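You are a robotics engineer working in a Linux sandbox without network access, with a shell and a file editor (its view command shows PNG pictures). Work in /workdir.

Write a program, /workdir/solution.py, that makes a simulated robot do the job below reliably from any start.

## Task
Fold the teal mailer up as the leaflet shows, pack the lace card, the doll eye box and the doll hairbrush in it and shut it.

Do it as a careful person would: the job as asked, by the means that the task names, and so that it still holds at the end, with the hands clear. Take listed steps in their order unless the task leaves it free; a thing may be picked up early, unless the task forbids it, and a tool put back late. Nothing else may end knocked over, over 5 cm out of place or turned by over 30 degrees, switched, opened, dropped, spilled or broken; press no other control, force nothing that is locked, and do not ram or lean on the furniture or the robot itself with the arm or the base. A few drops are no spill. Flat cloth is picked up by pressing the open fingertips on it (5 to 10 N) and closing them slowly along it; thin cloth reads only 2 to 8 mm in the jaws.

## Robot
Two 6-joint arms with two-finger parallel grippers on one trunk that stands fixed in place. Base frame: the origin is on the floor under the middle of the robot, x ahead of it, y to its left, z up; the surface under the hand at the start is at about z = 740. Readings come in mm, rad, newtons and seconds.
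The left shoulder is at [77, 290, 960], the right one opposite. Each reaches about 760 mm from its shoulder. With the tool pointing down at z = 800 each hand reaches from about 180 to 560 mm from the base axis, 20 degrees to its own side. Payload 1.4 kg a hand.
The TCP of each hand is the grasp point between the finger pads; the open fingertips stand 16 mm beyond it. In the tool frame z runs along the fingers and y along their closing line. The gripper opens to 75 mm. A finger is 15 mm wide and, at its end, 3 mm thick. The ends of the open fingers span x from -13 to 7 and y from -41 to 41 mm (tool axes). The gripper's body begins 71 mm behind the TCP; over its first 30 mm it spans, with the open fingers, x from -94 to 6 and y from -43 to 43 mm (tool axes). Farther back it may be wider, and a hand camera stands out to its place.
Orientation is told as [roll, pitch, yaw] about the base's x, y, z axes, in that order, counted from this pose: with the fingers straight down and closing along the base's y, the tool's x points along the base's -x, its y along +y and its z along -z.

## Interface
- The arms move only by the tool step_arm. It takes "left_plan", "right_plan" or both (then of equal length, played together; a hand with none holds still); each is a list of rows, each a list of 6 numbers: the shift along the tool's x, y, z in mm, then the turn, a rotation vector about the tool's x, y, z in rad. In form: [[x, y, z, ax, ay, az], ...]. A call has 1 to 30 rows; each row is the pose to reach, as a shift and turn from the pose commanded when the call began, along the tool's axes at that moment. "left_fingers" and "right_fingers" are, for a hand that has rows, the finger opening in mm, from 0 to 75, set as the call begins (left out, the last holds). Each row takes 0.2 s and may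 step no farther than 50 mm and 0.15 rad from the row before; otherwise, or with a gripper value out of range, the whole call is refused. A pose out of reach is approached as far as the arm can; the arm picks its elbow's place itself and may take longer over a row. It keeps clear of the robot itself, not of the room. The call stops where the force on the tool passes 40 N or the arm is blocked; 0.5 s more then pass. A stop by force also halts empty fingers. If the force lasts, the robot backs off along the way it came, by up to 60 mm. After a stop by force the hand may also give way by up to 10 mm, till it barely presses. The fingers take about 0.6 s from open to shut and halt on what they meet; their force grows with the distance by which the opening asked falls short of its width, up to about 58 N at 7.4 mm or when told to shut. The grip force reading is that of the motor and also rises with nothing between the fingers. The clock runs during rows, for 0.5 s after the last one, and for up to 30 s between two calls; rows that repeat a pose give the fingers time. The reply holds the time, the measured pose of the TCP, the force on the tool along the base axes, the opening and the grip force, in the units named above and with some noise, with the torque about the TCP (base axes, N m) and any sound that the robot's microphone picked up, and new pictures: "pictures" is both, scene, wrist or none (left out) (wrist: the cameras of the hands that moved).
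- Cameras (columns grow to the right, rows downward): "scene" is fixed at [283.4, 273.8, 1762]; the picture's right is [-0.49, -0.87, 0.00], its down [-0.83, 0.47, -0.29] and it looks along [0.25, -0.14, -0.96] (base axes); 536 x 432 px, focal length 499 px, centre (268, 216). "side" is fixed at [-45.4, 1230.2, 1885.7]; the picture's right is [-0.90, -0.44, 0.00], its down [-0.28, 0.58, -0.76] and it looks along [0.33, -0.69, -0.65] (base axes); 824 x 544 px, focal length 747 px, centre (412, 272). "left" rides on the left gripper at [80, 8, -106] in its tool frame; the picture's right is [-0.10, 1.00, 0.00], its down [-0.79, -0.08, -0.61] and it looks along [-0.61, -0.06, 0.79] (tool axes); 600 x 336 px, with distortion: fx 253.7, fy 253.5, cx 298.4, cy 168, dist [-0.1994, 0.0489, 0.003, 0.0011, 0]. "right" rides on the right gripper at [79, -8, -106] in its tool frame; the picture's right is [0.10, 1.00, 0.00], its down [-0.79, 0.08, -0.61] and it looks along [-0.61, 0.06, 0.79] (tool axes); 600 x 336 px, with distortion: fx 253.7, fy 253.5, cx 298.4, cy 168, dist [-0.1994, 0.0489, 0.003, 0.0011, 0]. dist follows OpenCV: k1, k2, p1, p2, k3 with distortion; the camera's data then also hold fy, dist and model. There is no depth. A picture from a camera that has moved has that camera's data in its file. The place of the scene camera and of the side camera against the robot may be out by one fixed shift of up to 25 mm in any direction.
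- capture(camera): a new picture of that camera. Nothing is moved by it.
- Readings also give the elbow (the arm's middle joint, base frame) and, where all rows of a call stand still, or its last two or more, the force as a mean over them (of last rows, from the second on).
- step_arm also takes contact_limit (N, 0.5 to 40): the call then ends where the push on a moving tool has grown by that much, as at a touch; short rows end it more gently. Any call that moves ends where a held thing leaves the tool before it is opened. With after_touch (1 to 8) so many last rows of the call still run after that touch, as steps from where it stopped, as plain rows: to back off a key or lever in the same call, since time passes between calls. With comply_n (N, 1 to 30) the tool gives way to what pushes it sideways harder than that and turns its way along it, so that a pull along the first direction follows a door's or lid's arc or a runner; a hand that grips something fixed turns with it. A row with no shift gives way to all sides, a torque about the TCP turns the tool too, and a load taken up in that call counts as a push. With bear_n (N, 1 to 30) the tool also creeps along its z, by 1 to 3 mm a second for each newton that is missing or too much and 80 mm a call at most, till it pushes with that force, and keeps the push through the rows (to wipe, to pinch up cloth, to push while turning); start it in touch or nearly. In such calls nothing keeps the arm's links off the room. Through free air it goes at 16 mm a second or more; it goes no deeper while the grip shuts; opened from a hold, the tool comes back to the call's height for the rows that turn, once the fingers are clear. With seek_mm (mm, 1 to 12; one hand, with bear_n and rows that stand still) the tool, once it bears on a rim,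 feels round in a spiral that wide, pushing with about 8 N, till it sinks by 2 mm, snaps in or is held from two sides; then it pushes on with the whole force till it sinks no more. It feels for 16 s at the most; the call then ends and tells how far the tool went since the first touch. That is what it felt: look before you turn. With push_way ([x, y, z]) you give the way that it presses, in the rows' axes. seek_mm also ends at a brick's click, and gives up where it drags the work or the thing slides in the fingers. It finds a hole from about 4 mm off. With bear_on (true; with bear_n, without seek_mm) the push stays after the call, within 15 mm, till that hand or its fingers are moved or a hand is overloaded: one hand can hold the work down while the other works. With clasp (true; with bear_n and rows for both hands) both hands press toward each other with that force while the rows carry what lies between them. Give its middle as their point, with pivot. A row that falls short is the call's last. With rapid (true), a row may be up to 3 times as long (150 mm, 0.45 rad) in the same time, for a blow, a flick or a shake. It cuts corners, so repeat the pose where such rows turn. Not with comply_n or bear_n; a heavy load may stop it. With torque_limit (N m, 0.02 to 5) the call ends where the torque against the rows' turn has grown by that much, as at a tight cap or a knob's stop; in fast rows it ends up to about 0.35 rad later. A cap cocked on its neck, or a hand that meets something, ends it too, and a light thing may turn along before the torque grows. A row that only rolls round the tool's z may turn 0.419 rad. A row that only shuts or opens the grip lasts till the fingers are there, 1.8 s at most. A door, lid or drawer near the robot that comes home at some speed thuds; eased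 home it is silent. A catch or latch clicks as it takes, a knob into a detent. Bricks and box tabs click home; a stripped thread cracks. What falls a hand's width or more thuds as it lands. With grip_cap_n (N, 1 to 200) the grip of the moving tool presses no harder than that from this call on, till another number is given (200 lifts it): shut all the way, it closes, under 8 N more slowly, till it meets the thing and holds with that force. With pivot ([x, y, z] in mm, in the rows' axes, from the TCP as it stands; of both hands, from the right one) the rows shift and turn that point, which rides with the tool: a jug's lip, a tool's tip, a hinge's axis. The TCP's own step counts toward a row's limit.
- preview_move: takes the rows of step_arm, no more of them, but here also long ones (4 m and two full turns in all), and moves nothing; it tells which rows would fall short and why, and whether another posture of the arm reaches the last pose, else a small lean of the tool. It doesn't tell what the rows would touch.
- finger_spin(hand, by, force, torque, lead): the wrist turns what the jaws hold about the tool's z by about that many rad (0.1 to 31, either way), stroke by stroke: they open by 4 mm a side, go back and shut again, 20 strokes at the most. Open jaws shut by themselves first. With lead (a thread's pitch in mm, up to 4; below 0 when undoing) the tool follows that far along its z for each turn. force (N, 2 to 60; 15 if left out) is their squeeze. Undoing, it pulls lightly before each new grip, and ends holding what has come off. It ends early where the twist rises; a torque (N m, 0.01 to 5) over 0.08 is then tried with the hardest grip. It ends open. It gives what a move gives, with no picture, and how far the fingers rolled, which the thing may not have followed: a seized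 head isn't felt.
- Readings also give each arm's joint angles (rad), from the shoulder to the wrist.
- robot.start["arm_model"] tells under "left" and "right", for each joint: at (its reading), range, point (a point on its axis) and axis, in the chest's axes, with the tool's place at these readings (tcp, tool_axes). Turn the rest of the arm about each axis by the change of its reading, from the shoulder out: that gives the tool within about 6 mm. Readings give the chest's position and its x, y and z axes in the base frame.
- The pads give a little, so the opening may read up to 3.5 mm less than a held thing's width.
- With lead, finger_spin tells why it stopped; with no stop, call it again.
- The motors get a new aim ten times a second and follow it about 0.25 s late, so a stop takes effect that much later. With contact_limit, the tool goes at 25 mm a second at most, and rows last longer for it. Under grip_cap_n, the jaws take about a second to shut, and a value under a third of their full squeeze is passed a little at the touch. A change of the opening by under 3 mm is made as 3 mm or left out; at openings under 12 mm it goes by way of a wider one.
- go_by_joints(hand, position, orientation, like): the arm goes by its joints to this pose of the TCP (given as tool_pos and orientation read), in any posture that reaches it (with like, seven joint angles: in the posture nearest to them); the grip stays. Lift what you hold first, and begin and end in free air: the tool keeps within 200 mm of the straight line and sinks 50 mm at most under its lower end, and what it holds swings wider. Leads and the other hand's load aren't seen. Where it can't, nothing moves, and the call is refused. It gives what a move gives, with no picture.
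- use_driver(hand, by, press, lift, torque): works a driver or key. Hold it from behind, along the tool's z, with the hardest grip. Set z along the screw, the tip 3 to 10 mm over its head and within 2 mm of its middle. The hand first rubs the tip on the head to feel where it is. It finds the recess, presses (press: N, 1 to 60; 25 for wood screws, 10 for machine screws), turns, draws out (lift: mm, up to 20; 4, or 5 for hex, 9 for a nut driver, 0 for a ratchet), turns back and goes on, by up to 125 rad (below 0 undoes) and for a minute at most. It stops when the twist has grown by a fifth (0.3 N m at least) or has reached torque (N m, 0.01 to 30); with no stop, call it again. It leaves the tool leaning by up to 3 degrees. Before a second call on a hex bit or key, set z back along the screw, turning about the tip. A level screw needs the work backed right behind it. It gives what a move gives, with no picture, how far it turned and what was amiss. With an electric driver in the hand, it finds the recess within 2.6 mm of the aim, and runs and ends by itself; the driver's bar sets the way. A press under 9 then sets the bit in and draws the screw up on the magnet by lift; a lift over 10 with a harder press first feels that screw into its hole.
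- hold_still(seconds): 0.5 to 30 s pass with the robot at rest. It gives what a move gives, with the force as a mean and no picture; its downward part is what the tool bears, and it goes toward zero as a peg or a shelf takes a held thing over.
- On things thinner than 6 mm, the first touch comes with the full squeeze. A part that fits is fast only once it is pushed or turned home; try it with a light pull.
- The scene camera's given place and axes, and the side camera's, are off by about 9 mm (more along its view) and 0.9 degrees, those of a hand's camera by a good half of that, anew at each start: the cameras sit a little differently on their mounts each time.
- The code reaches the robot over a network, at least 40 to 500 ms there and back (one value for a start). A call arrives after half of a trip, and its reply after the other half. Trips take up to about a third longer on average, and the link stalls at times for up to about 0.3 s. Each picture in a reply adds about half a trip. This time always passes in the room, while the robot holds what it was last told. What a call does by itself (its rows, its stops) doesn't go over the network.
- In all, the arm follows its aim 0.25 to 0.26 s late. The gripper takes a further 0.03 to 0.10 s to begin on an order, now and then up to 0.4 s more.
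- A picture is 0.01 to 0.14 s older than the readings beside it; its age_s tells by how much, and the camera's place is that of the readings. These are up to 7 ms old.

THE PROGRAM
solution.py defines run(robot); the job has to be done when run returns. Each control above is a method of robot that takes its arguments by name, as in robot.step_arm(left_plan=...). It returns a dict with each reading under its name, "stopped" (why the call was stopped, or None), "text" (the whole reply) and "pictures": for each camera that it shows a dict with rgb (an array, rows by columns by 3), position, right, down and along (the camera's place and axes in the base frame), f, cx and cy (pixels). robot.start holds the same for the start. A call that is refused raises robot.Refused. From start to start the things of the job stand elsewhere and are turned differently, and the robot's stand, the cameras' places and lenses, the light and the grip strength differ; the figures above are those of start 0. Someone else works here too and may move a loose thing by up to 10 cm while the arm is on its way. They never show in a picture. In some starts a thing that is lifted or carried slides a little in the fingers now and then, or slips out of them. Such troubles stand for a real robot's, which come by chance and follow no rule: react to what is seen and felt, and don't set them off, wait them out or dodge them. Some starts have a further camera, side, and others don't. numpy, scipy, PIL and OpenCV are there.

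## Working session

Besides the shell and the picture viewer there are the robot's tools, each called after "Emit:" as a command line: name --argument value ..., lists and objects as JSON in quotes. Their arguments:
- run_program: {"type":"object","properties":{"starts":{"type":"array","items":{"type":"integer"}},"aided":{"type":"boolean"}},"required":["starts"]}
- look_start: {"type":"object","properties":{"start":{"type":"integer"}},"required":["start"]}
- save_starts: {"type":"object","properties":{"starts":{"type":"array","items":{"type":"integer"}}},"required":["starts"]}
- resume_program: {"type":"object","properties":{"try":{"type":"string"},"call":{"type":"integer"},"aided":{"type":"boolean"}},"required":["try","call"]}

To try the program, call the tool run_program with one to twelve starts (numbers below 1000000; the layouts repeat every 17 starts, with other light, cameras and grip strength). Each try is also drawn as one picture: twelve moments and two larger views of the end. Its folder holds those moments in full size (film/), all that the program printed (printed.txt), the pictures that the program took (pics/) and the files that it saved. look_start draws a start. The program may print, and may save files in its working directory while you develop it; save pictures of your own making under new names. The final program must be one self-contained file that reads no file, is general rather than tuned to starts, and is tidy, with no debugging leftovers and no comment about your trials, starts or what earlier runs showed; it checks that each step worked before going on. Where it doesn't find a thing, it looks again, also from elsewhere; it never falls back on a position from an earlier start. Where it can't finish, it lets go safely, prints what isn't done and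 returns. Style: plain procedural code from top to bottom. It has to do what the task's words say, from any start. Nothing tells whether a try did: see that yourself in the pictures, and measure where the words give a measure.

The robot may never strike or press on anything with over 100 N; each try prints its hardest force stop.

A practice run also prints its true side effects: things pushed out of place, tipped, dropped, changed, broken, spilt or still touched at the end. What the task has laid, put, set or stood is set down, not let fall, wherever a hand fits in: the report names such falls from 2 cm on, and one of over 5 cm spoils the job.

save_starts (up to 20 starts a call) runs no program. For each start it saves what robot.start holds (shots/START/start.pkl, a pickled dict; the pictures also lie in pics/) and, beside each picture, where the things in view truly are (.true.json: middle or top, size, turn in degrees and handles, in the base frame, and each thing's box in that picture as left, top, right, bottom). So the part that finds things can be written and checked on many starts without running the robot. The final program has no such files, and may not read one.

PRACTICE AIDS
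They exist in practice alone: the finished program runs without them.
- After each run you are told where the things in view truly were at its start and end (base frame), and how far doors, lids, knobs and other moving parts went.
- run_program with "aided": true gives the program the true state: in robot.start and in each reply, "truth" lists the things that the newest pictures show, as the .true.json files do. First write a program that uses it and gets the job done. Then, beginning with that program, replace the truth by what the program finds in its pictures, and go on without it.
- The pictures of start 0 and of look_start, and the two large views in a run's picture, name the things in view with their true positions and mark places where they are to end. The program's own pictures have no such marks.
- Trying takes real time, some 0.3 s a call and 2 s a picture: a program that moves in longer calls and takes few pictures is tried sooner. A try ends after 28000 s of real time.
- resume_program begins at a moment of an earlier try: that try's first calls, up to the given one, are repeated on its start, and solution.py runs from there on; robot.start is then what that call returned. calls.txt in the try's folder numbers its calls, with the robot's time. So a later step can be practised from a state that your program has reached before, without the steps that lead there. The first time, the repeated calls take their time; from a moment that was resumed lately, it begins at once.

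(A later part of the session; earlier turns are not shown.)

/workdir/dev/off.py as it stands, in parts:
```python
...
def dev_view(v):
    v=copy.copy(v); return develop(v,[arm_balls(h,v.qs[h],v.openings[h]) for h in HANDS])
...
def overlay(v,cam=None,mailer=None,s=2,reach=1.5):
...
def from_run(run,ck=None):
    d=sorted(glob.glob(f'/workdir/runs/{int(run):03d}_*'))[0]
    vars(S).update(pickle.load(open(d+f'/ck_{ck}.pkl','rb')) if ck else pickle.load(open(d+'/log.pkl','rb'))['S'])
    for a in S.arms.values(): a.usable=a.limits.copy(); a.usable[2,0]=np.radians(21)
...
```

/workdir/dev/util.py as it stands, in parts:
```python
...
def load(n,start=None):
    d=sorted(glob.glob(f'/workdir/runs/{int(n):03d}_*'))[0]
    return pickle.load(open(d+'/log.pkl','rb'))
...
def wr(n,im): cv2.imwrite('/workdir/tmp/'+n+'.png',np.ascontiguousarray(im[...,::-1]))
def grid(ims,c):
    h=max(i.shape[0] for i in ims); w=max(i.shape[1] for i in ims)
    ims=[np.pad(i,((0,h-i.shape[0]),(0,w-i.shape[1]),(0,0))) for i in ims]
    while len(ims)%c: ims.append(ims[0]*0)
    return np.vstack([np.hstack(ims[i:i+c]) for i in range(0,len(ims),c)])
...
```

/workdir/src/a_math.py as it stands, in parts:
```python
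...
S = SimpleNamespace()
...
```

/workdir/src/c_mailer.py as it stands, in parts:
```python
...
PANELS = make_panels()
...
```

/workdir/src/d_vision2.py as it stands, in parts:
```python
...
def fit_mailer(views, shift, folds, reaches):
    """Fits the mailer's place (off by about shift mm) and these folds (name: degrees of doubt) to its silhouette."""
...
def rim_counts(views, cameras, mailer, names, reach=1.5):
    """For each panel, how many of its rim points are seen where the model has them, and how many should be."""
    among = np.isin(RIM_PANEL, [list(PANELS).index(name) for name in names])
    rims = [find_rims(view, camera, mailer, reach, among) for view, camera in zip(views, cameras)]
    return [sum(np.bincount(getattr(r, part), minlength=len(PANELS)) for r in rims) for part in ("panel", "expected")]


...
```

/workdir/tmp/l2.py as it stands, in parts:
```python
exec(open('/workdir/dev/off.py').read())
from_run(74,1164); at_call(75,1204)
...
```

```bash
cd /workdir && cat > tmp/l3.py <<'E'
exec(open('/workdir/dev/off.py').read())
for run in (78,79,77):
    from_run(77,1167); V=load(run)['views']; first=True; ims=[]
    for i,v in enumerate(V):
        if v.name!='right' or v.hands['right'][2,2]<-.7 and v.hands['right'][2,3]>950: continue
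        T={}
        for w in V:
            if abs(w.n-v.n)<=3: T.update(w.truth)
        if first: S.mailer=copy.deepcopy(v.mailer); first=False
        d=dev_view(v); t=time.time()
        cams=fit_mailer([d],1.5,{'lid':8,'tuck':15},(30,20,12,6,3))
        f,e=rim_counts([d],cams,S.mailer,PANELS); k=list(PANELS).index('tuck')
        print(run,v.n,'lid %.0f/%s tuck %.0f/%s'%(S.mailer.angles['lid'],T.get('lid',{}).get('now'),S.mailer.angles['tuck'],T.get('tuck',{}).get('now')),S.mailer.place[:2],'%.0f'%np.degrees(S.mailer.place[2]),f.sum(),e.sum(),'tuck',f[k],e[k],'%.1fs'%(time.time()-t))
        if run==79 and len(ims)<6: ims.append(overlay(d,cams[0],s=1,reach=3))
    if ims: wr('a',grid(ims,3))
E
python3 tmp/l3.py
```

```text
78 1185 lid 1/1.5 tuck 65/66.0 [395.6  86.9] -6 19 23 tuck 5 5 0.1s
78 1190 lid 1/1.5 tuck 79/79.2 [396.1  86.1] -6 27 28 tuck 8 8 0.1s
78 1195 lid 1/1.5 tuck 94/94.3 [396.6  84.9] -6 26 27 tuck 7 7 0.1s
78 1200 lid 1/1.5 tuck 107/107.9 [396.9  84.8] -6 28 30 tuck 7 8 0.1s
78 1205 lid 1/1.6 tuck 112/116.6 [397.3  84.8] -6 30 31 tuck 7 7 0.1s
78 1210 lid 1/1.0 tuck 113/123.0 [397.3  85.6] -6 29 31 tuck 7 7 0.1s
78 1223 lid 5/4.5 tuck 113/127.0 [395.8  85.3] -6 29 30 tuck 3 3 0.1s
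78 1228 lid 14/13.0 tuck 114/129.3 [394.3  84.9] -6 29 30 tuck 3 3 0.1s
78 1233 lid 24/23.3 tuck 119/130.5 [393.6  84.6] -6 36 38 tuck 2 3 0.1s
78 1238 lid 29/38.4 tuck 119/132.5 [394.5  86.1] -6 21 49 tuck 0 1 0.1s
78 1243 lid 29/53.9 tuck 119/133.3 [395.1  86.3] -6 21 59 tuck 0 0 0.1s
79 1188 lid 3/3.0 tuck 61/61.2 [392.3  87.9] -6 18 23 tuck 5 5 0.1s
79 1193 lid 6/6.5 tuck 65/63.4 [391.8  87.4] -6 8 11 tuck 4 5 0.1s
79 1198 lid 11/7.1 tuck 66/74.1 [391.6  87.4] -6 3 7 tuck 2 2 0.1s
79 1203 lid 16/7.2 tuck 68/86.3 [391.5  87.4] -6 2 7 tuck 2 2 0.1s
79 1208 lid 17/5.4 tuck 68/94.0 [391.5  87.4] -6 1 7 tuck 0 0 0.1s
79 1213 lid 19/4.9 tuck 70/96.8 [391.6  87.5] -6 1 8 tuck 0 2 0.1s
79 1226 lid 16/12.5 tuck 72/47.5 [391.6  87.4] -6 4 59 tuck 4 29 0.1s
79 1231 lid 10/20.6 tuck 81/47.7 [391.8  87.5] -6 2 50 tuck 0 0 0.1s
79 1236 lid 12/41.9 tuck 81/47.7 [391.9  87.5] -6 2 97 tuck 0 23 0.1s
79 1241 lid 6/72.1 tuck 81/47.7 [392.   87.3] -6 14 101 tuck 0 10 0.1s
79 1246 lid 9/85.8 tuck 81/None [391.8  87.5] -6 20 96 tuck 0 11 0.1s
79 1251 lid 12/84.0 tuck 81/None [391.5  88.5] -6 16 97 tuck 0 10 0.1s
79 1261 lid 12/71.8 tuck 81/48.5 [391.5  88.4] -6 9 120 tuck 0 18 0.1s
79 1266 lid 12/81.5 tuck 81/48.5 [391.5  88.6] -6 13 116 tuck 0 17 0.1s
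77 1198 lid 11/21.5 tuck 124/65.7 [394.8  84.9] -6 4 9 tuck 0 0 0.1s
```

View /workdir/tmp/a.png

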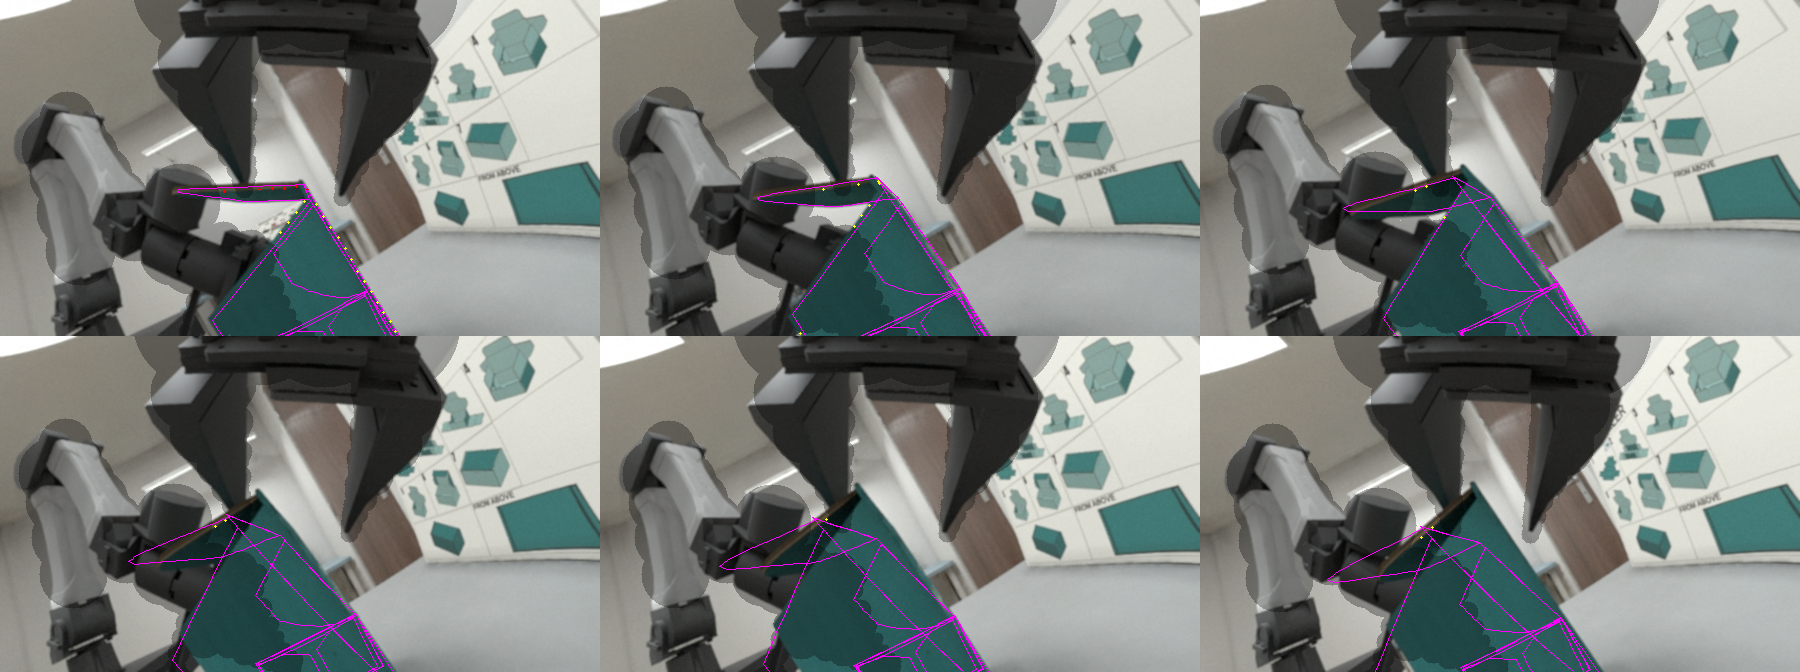

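```bash
cd /workdir && wc -l src/*.py && cat src/k_lid.py && cat dev/x.py
```

```text
   92 src/a_math.py
  235 src/b_arm.py
  100 src/c_mailer.py
  237 src/d_vision.py
   78 src/d_vision2.py
  113 src/d_vision3.py
   79 src/e_start.py
  191 src/f_hand.py
  103 src/f_look.py
  157 src/g_fold.py
   88 src/h_walls.py
  168 src/i_sides.py
  202 src/j_things.py
  171 src/k_lid.py
   42 src/l_run.py
 2056 total
# ---------------------------------------------------------------- the lid

LID_PLACE = vec(395, 85, np.radians(-6))


def wall_grip(hand, clear=False):
    """The pose of a hand astride its own side wall, or clear above it; once the wing is folded it keeps to the front."""
    pitch, u, low, high = (44, -19, 55, 165) if S.mailer.angles[f"{hand} wing"] > 45 else (32, -4, 42, 102)
    return tip_at(slanted(pitch, 0, 180), spot(u, 94.5 * SIDES[hand], high if clear else low))


def hold_side(hand, goal):
    """Takes hold of the hand's own side wall, slides the mailer to a place by it and presses it down."""
    travel(hand, wall_grip(hand, clear=True), 40)
    make_sure(hand)
    follow(hand, [wall_grip(hand)], step=10)
    settle(hand)
    follow(hand, [wall_grip(hand)], fingers=0, rest=6, grip_cap_n=40)
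    if not 5 < S.reply[hand + "_grip_width"] < 13:
        raise Trouble(f"the {hand} fingers did not close on the side wall")
    poses = []
    for S.mailer.place in np.linspace(S.mailer.place, goal, 6)[1:]:
        poses.append(wall_grip(hand))
    follow(hand, poses, step=8)
    settle(hand)
    follow(hand, [wall_grip(hand)], push=-5 * UP)


def leave_side(hand):
    follow(hand, [wall_grip(hand)])
    follow(hand, [wall_grip(hand)], fingers=40, rest=2, grip_cap_n=200)
    follow(hand, [wall_grip(hand, clear=True)], step=10)


def slide_box(goal):
    if np.hypot(*(S.mailer.place - goal)[:2]) > 12 or abs(S.mailer.place[2] - goal[2]) > 0.08:
        hand = "right" if S.mailer.place[1] < 130 else "left"
        hold_side(hand, goal)
        leave_side(hand)
        look()


def hold_for_lid(hand):
    """Holds the mailer by a side wall where both hands reach its lid, and checks that with the free hand's camera."""
    hold_side(hand, LID_PLACE)
    look(hands=[other(hand)])


def tuck_grip(angle, opening=CARD, back=0.0):
    """The pose of the right hand with its outer pad on the tuck, or so far back from there; it turns along up to 75 degrees."""
    pointing = vec(-0.707, 0.707, 0)
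    R = panel_at("tuck", min(angle, 75))[:3, :3] @ attitude(pointing, vec(-1, 0, 0))
    inward = panel_at("tuck", min(angle, 75))[:3, 2]
    return tip_at(R, apply(panel_at("tuck", angle), (294, -42, 0)) + inward * opening / 2 - back * R[:, 2], vec(3.5, 0, 16))


def bend_tuck():
    """Takes the tuck by its right corner and turns it forward; then one pad alone pushes it farther."""
    hold_for_lid("left")
    start = S.mailer.angles["tuck"]
    travel("right", tuck_grip(start, back=70), 36)
    follow("right", [tuck_grip(start)], step=10)
    settle("right")
    follow("right", [tuck_grip(start)], fingers=0, rest=5)
    for angle in np.linspace(start, 75, 10)[1:]:
        guide("right", [tuck_grip(angle)], np.eye(3), way(1.2, 0), (2, 1, 1))
    for angle in np.linspace(75, 120, 8)[1:]:
        opening = 0.8 * (angle - 68)
        guide("right", [tuck_grip(angle, opening)], np.eye(3), way(1.2, 0, -3.8), (1.5, 1, 2), fingers=opening)
    follow("right", [tuck_grip(angle, opening) for angle in (105, 92, 80)] + [raised(tuck_grip(72, opening), 8 * UP)], step=8)
    follow("right", [raised(tuck_grip(72, opening, 70), 10 * UP)], step=12)
    S.mailer.angles["tuck"] = 62
    stand_by("right")
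    leave_side("left")


def wing_pose(side, angle):
    """The pose and opening of a hand with its front fingertip on a wing's back and the other behind the lid."""
    s = SIDES[side]
    point = apply(panel_at(f"{side} wing", angle), (192, 135 * s, -1.7))
    pointing = leaning(bearing(-s * np.interp(angle, (45, 130), (76, 90))), 55 if side == "left" else 82)
    R = attitude(pointing, np.cross(way(-1, 0), pointing))
    backward = R[:, 1] * np.sign(R[:, 1] @ way(1, 0))
    opening = np.clip((spot(62, 0, 0) - point) @ way(1, 0) + np.interp(angle, (0, 60, 90, 130, 165), (110, 50, 25, 8, 0)), 0, 75)
    return tip_at(R, point + backward * (opening / 2 + 1.7)), opening


def fold_wing(side):
    hold_for_lid(other(side))
    name, start = f"{side} wing", S.mailer.angles[f"{side} wing"]
    travel(side, raised(wing_pose(side, start - 25)[0], way(5, 40 * SIDES[side], 10)), 75)
    follow(side, [wing_pose(side, start - 20)[0], wing_pose(side, start - 6)[0]], step=8)
    for angle in np.r_[np.arange(start, 121, 10), 128, 136, 143, 150, 156, 161, 165]:
        pose, opening = wing_pose(side, angle)
        push = np.interp(angle, (0, 100, 140), (1.3, 2, 0))
        guide(side, [pose], panel_at(name, angle)[:3, :3], (0, 0, push), (1, 1, 2), fingers=opening)
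    for angle in (150, 130, 110, 90, 70):
        pose, opening = wing_pose(side, angle)
        follow(side, [pose], step=10, fingers=opening, rest=0)
    follow(side, [raised(pose, way(0, 45 * SIDES[side], 10))], step=12)
    S.mailer.angles[name] = 88
    stand_by(side)
    leave_side(other(side))


def corner_pose(lid, tuck, margin=0.0):
    """The right hand's pose and opening with the edge of one pad on the tuck and the other on the lid, or so far behind it."""
    poses, tilt = panel_poses(refolded({"lid": lid, "tuck": tuck})), turn([0, np.radians(34), 0])
    point = apply(inverse(poses["lid"]) @ poses["tuck"], (289, -40, 0))
    opening = point[2] / tilt[2, 2] + margin
    R = tilt @ attitude(vec(-0.47, 0.88, 0), vec(0, -1, 0))
    return poses["lid"] @ tip_at(R, point + tilt @ vec(5.5, 0, -opening / 2)), opening


PINCHED, TUCKED = 117, 68


def pinch_tuck():
    """Presses the tuck down with one fingertip and only then pinches it against the lid, whose wing leans on the other hand."""
    start = S.mailer.angles["tuck"]
    first, opening = corner_pose(2, start, 14)
    travel("right", raised(first, way(0, -20, 45)), opening)
    follow("right", [raised(first, 7 * UP)], step=6)
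    for tuck, margin in [(tuck, 14) for tuck in np.linspace(start, PINCHED - 2, 9)] + [(PINCHED, 7), (PINCHED, 0)]:
        pose, opening = corner_pose(2, tuck, margin)
        push = np.interp(tuck - start, (0, 45), (1.5, 3.8))
        guide("right", [pose], panel_at("tuck", min(tuck, 104))[:3, :3], (0, 0, push), (1.5, 1.5, 3), fingers=opening)
    S.mailer.angles["tuck"], S.arms["right"].extra = PINCHED, np.zeros(3)


def tuck_in():
    """Swings the pinched lid down till the tuck is behind the front wall, while the other hand bears on a side wall's top.

    One finger is left holding the lid down.
    """
    hold_for_lid("left")
    pinch_tuck()
    leave_side("left")
    press_down("left", aimed(-90, 30, 180), spot(-15, 93.5, WALL + 4))
    for lid in np.r_[np.linspace(0, TUCKED, 10)[1:], TUCKED]:
        push = (-3.2, 0, np.interp(lid, (0, 20), (0.8, 2.2)))
        guide("right", [corner_pose(lid, PINCHED)[0]], panel_at("lid", lid)[:3, :3], push, (0.5, 1.5, 2.5))
    for tuck, inward in ((109, 2), (101, 0.7), (92, 0)):
        pose, opening = corner_pose(TUCKED, tuck)
        guide("right", [pose], panel_at("lid", TUCKED)[:3, :3], (-inward, 0, 2), (0.5, 1.5, 2.5), fingers=opening)
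    S.mailer.angles.update(lid=TUCKED, tuck=103)
    lift_off("left")


def lid_press(lid, height=0):
    return resting(slanted(8, -24, 90), apply(panel_at("lid", lid), (236, 34, 0)) + height * UP)


def shut_lid():
    """Tucks the lid in, unless it is so already, and presses it home."""
    tucked = S.mailer.angles["lid"] > 58 and S.mailer.angles["tuck"] > 82
    if not tucked:
        tuck_in()
    start = S.mailer.angles["lid"]
    travel("left", lid_press(start, 30), 0)
    follow("left", [lid_press(start, 6), lid_press(start)], step=5, push=[0 * UP, -2 * UP])
    if not tucked:
        pose = S.arms["right"].goal
        follow("right", [raised(pose, 8 * UP), raised(pose, 14 * UP - 60 * pose[:3, 2])], step=10, fingers=S.arms["right"].opening + 14)
    for lid in np.linspace(start, 90, 5)[1:]:
        guide("left", [lid_press(lid)], np.eye(3), -2 * UP, (1, 1, 3))
    bear("left", -7 * UP)
    S.mailer.angles.update(lid=90, tuck=88)
    lift_off("left", 50)


RESUME=(77,1167)
_pt=pinch_tuck
def pinch_tuck():
    WATCH.update(every=2,cams=('right','scene','side'),only=('lid','tuck')); _pt(); STOP[0]=lambda:S.mailer.angles['lid']<58
def main(): do_job()
```

```bash
cd /workdir && cat src/c_mailer.py
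```

```text
# ---------------------------------------------------------------- the mailer's model
# The mailer's frame lies on the table under the middle of its floor: u runs to the lid, v to the left.

CARD = 2.8
HALF_DEPTH, HALF_WIDTH, WALL = 61.5, 98.0, 73.0
SIDES = {"left": 1, "right": -1}


def make_panels():
    """Each panel as it lies in the flat blank: its parent, a point on its crease, its way from there, its outline."""
    def both(half):
        return half + [(u, -v) for u, v in half[::-1]]

    ear = [(62.8, 94.5), (131.7, 94.5), (129.5, 127), (115.8, 151.5), (68, 151.5), (63.5, 149)]
    rows = [("floor", None, (0, 0), (1, 0), both([(-61.5, 98), (61.5, 98)])),
            ("front", "floor", (-61.5, 0), (-1, 0), both([(-61.5, 94.5), (-133.8, 94.5), (-133.8, 11), (-127, 8), (-123, 2)])),
            ("back", "floor", (61.5, 0), (1, 0), both([(61.5, 94.5), (134.5, 94.5)])),
            ("lid", "back", (134.5, 0), (1, 0), both([(134.5, 87), (253, 87)])),
            ("tuck", "lid", (253, 0), (1, 0), both([(253, 81.8), (300.4, 81.6), (312.5, 76.1), (318.8, 64.2)]))]
    sided = [("front ear", "front", 94.5, [(-u, v) for u, v in ear]), ("back ear", "back", 94.5, ear),
             ("wing", "lid", 87, [(135.5, 87), (246, 87), (223.7, 149.9), (186.8, 149.9), (169.8, 138.1), (153.1, 123.1), (142, 107.4)]),
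             ("outer", "floor", 98, [(-62.3, 98), (62.3, 98), (62.3, 171), (-62.3, 171)]),
             ("top", "{} outer", 171, [(-58.5, 171), (58.5, 171), (58.2, 178), (-58.2, 178)]),
             ("inner", "{} top", 178, [(-58.2, 178), (58.2, 178), (55.2, 248.2), (-55.2, 248.2)])]
    for side, s in SIDES.items():
        rows += [(f"{side} {name}", parent.format(side), (0, s * crease), (0, s), [(u, s * v) for u, v in outline])
                 for name, parent, crease, outline in sided]
    panels = {}
    for name, parent, crease, way, outline in rows:
        outline = vec(outline)
        if cv2.contourArea(outline.astype(np.float32), True) < 0:
            outline = outline[::-1]
        panels[name] = SimpleNamespace(parent=parent, crease=vec(*crease, CARD / 2), axis=np.cross([*way, 0], UP), outline=outline)
    return panels


PANELS = make_panels()
FOLDS = list(PANELS)[1:]


def make_mailer(x, y, yaw):
    return SimpleNamespace(place=vec(x, y, yaw), angles=dict.fromkeys(FOLDS, 0.0))


def panel_poses(mailer):
    """For each panel, the pose that takes its points in the flat blank to the world. Angles are in degrees."""
    poses = {"floor": on_table(*mailer.place)}
    for name in FOLDS:
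        panel = PANELS[name]
        R = turn(panel.axis * np.radians(mailer.angles[name]))
        poses[name] = poses[panel.parent] @ frame(R, panel.crease - R @ panel.crease)
    return poses


def inside(outline, points):
    a, b = outline, np.roll(outline, -1, 0)
    x, y = points[:, :1], points[:, 1:2]
    crossing = (a[:, 1] > y) != (b[:, 1] > y)
    return (crossing & (x < a[:, 0] + (y - a[:, 1]) * (b[:, 0] - a[:, 0]) / (b[:, 1] - a[:, 1] + 1e-12))).sum(1) % 2 == 1


def make_rims():
    """Points along the panels' outlines: (panel's number, place, outward normal, whether the card is cut there)."""
    rows = []
    for number, panel in enumerate(PANELS.values()):
        for a, b in zip(panel.outline, np.roll(panel.outline, -1, 0)):
            length, (du, dv) = np.linalg.norm(b - a), unit(b - a)
            if length > 10:
                rows += [(number, *(a + (b - a) * t / length), 0, dv, -du, 0) for t in np.linspace(3, length - 3, int(length / 5))]
    rows = vec(rows)
    joined = sum(inside(panel.outline, rows[:, 1:3] + 0.3 * rows[:, 4:6]) for panel in PANELS.values())
    return rows[:, 0].astype(int), rows[:, 1:4], rows[:, 4:7], joined == 0


RIM_PANEL, RIM_POINT, RIM_NORMAL, RIM_CUT = make_rims()


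def carried_by(name):
    """A panel and all that hang on it."""
    return [name] + [n for child in FOLDS if PANELS[child].parent == name for n in carried_by(child)]


def refolded(angles, mailer=None):
    mailer = mailer or S.mailer
    return SimpleNamespace(place=mailer.place, angles={**mailer.angles, **angles})


def ray_hits(poses, eye, points):
    """For rays from the eye through the points: the share of the way at which each meets each panel (else inf)."""
    shares = np.full((len(points), len(PANELS)), np.inf)
    for number, (name, panel) in enumerate(PANELS.items()):
        back = inverse(poses[name])
        e, p = apply(back, eye), apply(back, points)
        face = CARD if e[2] > CARD / 2 else 0.0
        share = (e[2] - face) / (e[2] - p[:, 2] + 1e-12)
        hit = (share > 0) & inside(panel.outline, e + share[:, None] * (p - e))
        shares[hit, number] = share[hit]
    return shares
```

```bash
cd /workdir && cat src/a_math.py src/b_arm.py
```

```text
"""Folds a roll-end mailer with two arms, packs three things in it and shuts it.

Lengths are in mm and poses are 4 x 4 matrices in the world frame, in which the table top is z = TABLE.
"""
import re
from itertools import product
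from types import SimpleNamespace

import cv2
import numpy as np
from scipy.ndimage import map_coordinates
from scipy.sparse.csgraph import dijkstra
from scipy.spatial.distance import cdist
from scipy.spatial.transform import Rotation

TABLE = 740.0
HANDS = ("left", "right")
S = SimpleNamespace()


class Trouble(Exception):
    """A step has gone wrong."""


# ---------------------------------------------------------------- geometry

DOWN = np.diag([-1.0, 1.0, -1.0])
UP = np.array([0.0, 0.0, 1.0])


def vec(*x):
    return np.array(x[0] if len(x) == 1 else x, float)


def unit(v):
    v = np.asarray(v, float)
    return v / (np.linalg.norm(v, axis=-1, keepdims=True) + 1e-12)


def turn(rotvec):
    return cv2.Rodrigues(np.asarray(rotvec, float))[0]


def rotvec_of(R):
    return Rotation.from_matrix(R).as_rotvec()


def frame(R, p):
    M = np.eye(4)
    M[:3, :3], M[:3, 3] = R, p
    return M


def inverse(M):
    return frame(M[:3, :3].T, -M[:3, :3].T @ M[:3, 3])


def apply(M, X):
    return np.asarray(X, float) @ M[:3, :3].T + M[:3, 3]


def nudge(x):
    """The pose of a shift x[:3] and a turn x[3:6]."""
    return frame(turn(x[3:6]), x[:3])


def twist_of(M):
    return np.r_[M[:3, 3], rotvec_of(M[:3, :3])]


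def on_table(x, y, yaw, z=TABLE):
    return frame(turn([0, 0, yaw]), [x, y, z])


def raised(pose, shift):
    return frame(pose[:3, :3], pose[:3, 3] + shift)


def squared_up(R):
    u, _, v = np.linalg.svd(R)
    return u @ v


def wrap(angle, period=2 * np.pi):
    return (angle + period / 2) % period - period / 2


def jacobian(f, x, steps):
    r = f(x)
    return r, np.stack([(f(x + np.eye(len(x))[i] * s) - r) / s for i, s in enumerate(steps)], 1)


# ---------------------------------------------------------------- the arms' model

JOINTS, ELBOW = [0, 1, 3, 4, 5, 6], 2
CHEST = vec(0, 0, 960)
TIP = vec(-0.7, 0, 16)
STIFFNESS = vec(80, 80, 80, 10, 10, 10)
FRICTION = vec(4, 14.5, 11, 9, 7, 8) / 1000
# What is estimated for an arm, as (expected, spread): joint offsets, flex under weight (rad per N m),
# backlash, the place of its base and the place of its camera on the mount.
ARM_GUESS = np.r_[np.zeros(6), vec(0, 0.75, 2.5, 9, 9, 0) / 1000, vec(3, 1.2, 1, 0.8, 1.6, 0.7) / 1000, np.zeros(12)]
ARM_SPREAD = np.r_[vec(10, 15, 15, 20, 25, 45) / 1000, vec(0.01, 0.5, 1, 3, 5, 0.01) / 1000, np.full(6, 0.001),
                   [1, 1, 1, 0.002, 0.002, 0.002], [4, 4, 8, 0.007, 0.007, 0.007]]


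def read_pose(reply, hand):
    return frame(Rotation.from_euler("xyz", reply[hand + "_orientation"]).as_matrix() @ DOWN, reply[hand + "_tool_pos"])


def camera_pose(picture):
    return frame(squared_up(vec([picture["right"], picture["down"], picture["along"]]).T), picture["position"])


def make_arm(start, hand):
    model = start["arm_model"][hand]
    arm = SimpleNamespace(
        at=vec(model["at"])[JOINTS], limits=vec(model["range"])[JOINTS], axes=unit(vec(model["axis"])[JOINTS]),
        points=vec(model["point"])[JOINTS] + CHEST, home=frame(squared_up(vec(model["tool_axes"]).T), model["tcp"] + CHEST),
        mount=inverse(read_pose(start, hand)) @ camera_pose(start["pictures"][hand]),
        errors=ARM_GUESS.copy(), commanded=read_pose(start, hand), opening=start[hand + "_grip_width"])
    arm.usable = arm.limits.copy()
    arm.usable[ELBOW, 0] = np.radians(21)
    arm.q, arm.aim, arm.way, arm.push = arm.at.copy(), arm.at.copy(), np.zeros(6), np.zeros(3)
    arm.extra, arm.contact, arm.load = np.zeros(3), TIP, np.zeros((0, 3))
    return arm


def forward(arm, q):
    """The TCP's pose as the motors read it, with each joint's axis and a point on it."""
    M, axes, points = np.eye(4), np.zeros((6, 3)), np.zeros((6, 3))
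    for i in range(6):
        axes[i], points[i] = M[:3, :3] @ arm.axes[i], M[:3, :3] @ arm.points[i] + M[:3, 3]
        R = turn(arm.axes[i] * (q[i] - arm.at[i]))
        M = M @ frame(R, arm.points[i] - R @ arm.points[i])
    return M @ arm.home, axes, points


def solve_joints(arm, goal, q):
    """Joint angles near q for a pose as the motors read it, and how far they miss it."""
    weights, q = vec(1, 1, 1, 200, 200, 200), np.array(q)
    for _ in range(60):
        M, axes, points = forward(arm, q)
        miss = np.r_[goal[:3, 3] - M[:3, 3], rotvec_of(goal[:3, :3] @ M[:3, :3].T)] * weights
        if np.linalg.norm(miss) < 0.02:
            break
        Jm = np.vstack([np.cross(axes, M[:3, 3] - points).T, axes.T]) * weights[:, None]
        step = np.linalg.solve(Jm.T @ Jm + 20 * np.eye(6), Jm.T @ miss)
        q = np.clip(q + step * min(1, 0.4 / (abs(step).max() + 1e-12)), *arm.limits.T)
    return q, np.linalg.norm(miss)


def weight_torques(arm, q):
    M, axes, points = forward(arm, q)
    links = [(1.47, 2, points[1:3].mean(0)), (0.98, 3, points[2:4].mean(0)), (0.47, 4, points[3:5].mean(0)),
             (0.4, 5, points[5]), (0.7, 6, apply(M, [-44, 0, -90]))]
    lever = np.stack([axes[:, 1], -axes[:, 0], np.zeros(6)], 1)
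    torques = np.zeros(6)
    for mass, n, middle in links:
        torques[:n] += 9.81e-3 * mass * ((middle - points[:n]) * lever[:n]).sum(1)
    return torques


def base_pose(arm, errors, stand):
    foot = frame(np.eye(3), arm.points[0])
    chest = frame(np.eye(3), CHEST)
    return chest @ nudge(stand) @ inverse(chest) @ foot @ nudge(errors[18:24]) @ inverse(foot)


def link_angles(errors, q, way, torques):
    return q + errors[:6] + errors[6:12] * torques - errors[12:18] * way


def true_pose(hand):
    """Where the TCP really is, by the last readings."""
    arm = S.arms[hand]
    q = link_angles(arm.errors, arm.q, arm.way, weight_torques(arm, arm.q))
    return base_pose(arm, arm.errors, S.stand) @ forward(arm, q)[0]


def true_mount(arm):
    return arm.mount @ nudge(arm.errors[24:30])


def motor_angles(hand, goal, near):
    """The motor angles, backlash aside, that bring the TCP to a true pose, and how far they miss it."""
    arm = S.arms[hand]
    seed = np.clip(near, *arm.usable.T) + arm.errors[:6]
    q, miss = solve_joints(arm, inverse(base_pose(arm, arm.errors, S.stand)) @ goal, seed)
    q = q - arm.errors[:6] - arm.errors[6:12] * weight_torques(arm, q)
    return q, miss + 200 * np.abs(q - np.clip(q, *arm.usable.T)).sum()


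# ---------------------------------------------------------------- moving

def call(name, **arguments):
    """Runs a control of the robot and keeps its readings."""
    reply = getattr(S.robot, name)(**arguments)
    if "left_tool_pos" in reply:
        S.reply = reply
        S.clicks += reply["text"].count("click")
        for hand, arm in S.arms.items():
            arm.q = solve_joints(arm, read_pose(reply, hand), vec(reply[hand + "_joint angles"])[JOINTS])[0]
            arm.way = np.clip((arm.aim - arm.q) / (0.5 * FRICTION), -1, 1)
    return reply


def between(A, B, step, angle=0.1):
    """Even poses from A (left out) to B."""
    w, d = rotvec_of(B[:3, :3] @ A[:3, :3].T), B[:3, 3] - A[:3, 3]
    n = int(max(1, np.ceil(np.linalg.norm(d) / step), np.ceil(np.linalg.norm(w) / angle)))
    return [frame(turn(w * i / n) @ A[:3, :3], A[:3, 3] + d * i / n) for i in range(1, n + 1)]


def send(aims, fingers=None, **options):
    """Plays lists of motor aims, one list a hand, in as many calls as they need.

    Card that comes free between the fingers ends a call; unless a thing is being carried, the rest is then played on.
    """
    rows = {hand: [] for hand in aims}
    for i in range(max(len(a) for a in aims.values())):
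        legs = {hand: (rows[hand][-1] if i else (S.arms[hand].commanded, None), a[min(i, len(a) - 1)]) for hand, a in aims.items()}
        legs = {hand: (last[0], forward(S.arms[hand], aim)[0], aim) for hand, (last, aim) in legs.items()}
        n = max(len(between(A, B, 48, 0.145)) for A, B, _ in legs.values())
        for hand, (A, B, aim) in legs.items():
            w, d = rotvec_of(B[:3, :3] @ A[:3, :3].T), B[:3, 3] - A[:3, 3]
            rows[hand] += [(frame(turn(w * k / n) @ A[:3, :3], A[:3, 3] + d * k / n), aim) for k in range(1, n + 1)]
    for first in range(0, len(next(iter(rows.values()))), 30):
        arguments = dict(options)
        for hand in aims:
            arm, part = S.arms[hand], rows[hand][first:first + 30]
            arguments[hand + "_plan"] = [twist_of(inverse(arm.commanded) @ pose).tolist() for pose, _ in part]
            arm.commanded, arm.aim = part[-1][0], solve_joints(arm, *part[-1])[0]
            if fingers and fingers.get(hand) is not None:
                arguments[hand + "_fingers"] = arm.opening = float(fingers[hand])
        reply = call("step_arm", **arguments)
        if reply["stopped"]:
            done = first + int((re.findall(r"row (\d+)", reply["stopped"]) or [1])[0]) - 1
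            rest = {hand: [aim for _, aim in rows[hand][done:]] if hand in aims else [arm.aim] for hand, arm in S.arms.items()}
            for hand, arm in S.arms.items():
                arm.commanded, arm.aim = read_pose(reply, hand), arm.q.copy()
            if "left the tool" in reply["stopped"] and not any(len(arm.load) for arm in S.arms.values()):
                return send(rest, fingers, **options)
            raise Trouble(reply["stopped"])
        for hand in aims:
            if f"{hand} hand out of reach" in reply["text"]:
                jump(hand, true_pose(hand))
                raise Trouble(f"the {hand} arm was held back")
    return reply


def aims_along(hand, path, pushes):
    """Motor aims that lead the TCP through true poses in spite of friction and backlash, exerting these forces."""
    arm = S.arms[hand]
    lash = arm.errors[12:18]
    before, way, aims = arm.q - lash * arm.way, arm.way.copy(), []
    for pose, force in zip(path, pushes):
        q, miss = motor_angles(hand, pose, before)
        if miss > 3:
            raise Trouble(f"the {hand} hand cannot reach {pose[:3, 3].round()}")
        way = np.clip(way + (q - before) / 0.0012, -1, 1)
        M, axes, points = forward(arm, q)
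        torques = np.cross(axes, apply(M, arm.contact) - points) @ force / 1000
        aims.append(np.clip(q + way * (FRICTION + lash) + torques / STIFFNESS, *arm.usable.T))
        before = q
    arm.goal, arm.push = path[-1], pushes[-1]
    return aims


def rows_to(hand, poses, step, push):
    """Poses and forces, row by row, of straight lines through poses; push (N) is one force for all or one for each."""
    arm, path, pushes = S.arms[hand], [], []
    last, last_force = arm.goal, arm.push
    for pose, force in zip(poses, np.broadcast_to(np.zeros(3) if push is None else push, (len(poses), 3))):
        leg = between(last, pose, step, min(0.13, 0.03 + step / 200))
        leg += [pose] * (int(np.linalg.norm(force - last_force) / 2) - len(leg))
        path += leg
        pushes += list(np.linspace(last_force, force, len(leg) + 1)[1:])
        last, last_force = pose, force
    return path, pushes


def follow(hand, poses, step=20, fingers=None, push=None, rest=1, **options):
    """Moves in straight lines through true poses, step mm to a row."""
    path, pushes = rows_to(hand, poses, step, push)
    return send({hand: aims_along(hand, path + path[-1:] * rest, pushes + pushes[-1:] * rest)}, {hand: fingers}, **options)


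def settle(hand, within=0.8):
    """Works off what is left between the hand and its goal in free air."""
    arm = S.arms[hand]
    for _ in range(4):
        if np.linalg.norm(true_pose(hand)[:3, 3] - arm.goal[:3, 3]) < within:
            break
        short = motor_angles(hand, arm.goal, arm.q)[0] - (arm.q - arm.errors[12:18] * arm.way)
        pushing = np.sign(short) * (arm.aim - arm.q) > 0.5 * FRICTION
        aim = np.where(pushing, arm.aim + short, arm.q + short + 0.85 * np.sign(short) * FRICTION)
        send({hand: [np.where(abs(short) > 0.001, aim, arm.aim)] * 2})


def jump(hand, pose):
    """Goes to a true pose by the joints, which also makes the commanded pose known."""
    arm = S.arms[hand]
    q = motor_angles(hand, pose, arm.q)[0]
    arm.commanded, arm.aim, arm.goal = forward(arm, q)[0], q, pose
    angles = Rotation.from_matrix(arm.commanded[:3, :3] @ DOWN).as_euler("xyz")
    return call("go_by_joints", hand=hand, position=arm.commanded[:3, 3].tolist(), orientation=angles.tolist(),
                like=np.insert(q, 2, 0).tolist())


def fingertip(hand):
    return apply(true_pose(hand), TIP)


def guide(hand, poses, axes, pushes, most, step=8, fingers=None):
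    """Leads the fingertips through poses against a load, pushing harder where they trail.

    The pushes expected and the most that is added to them (N) are given along each pose's own axes.
    """
    arm, count = S.arms[hand], len(poses)
    for pose, R, push in zip(poses, np.broadcast_to(axes, (count, 3, 3)), np.broadcast_to(pushes, (count, 3))):
        follow(hand, [pose], step=step, fingers=fingers, push=R @ (push + arm.extra), rest=0)
        M, joints, points = forward(arm, arm.q)
        levers = np.cross(joints, apply(M, TIP) - points)
        give = levers.T @ (levers / STIFFNESS[:, None]) / 1000
        more = 0.7 * np.linalg.solve(give + 1.5 * np.eye(3), apply(pose, TIP) - fingertip(hand))
        arm.extra = np.clip(arm.extra + R.T @ more, -vec(most), most)
```

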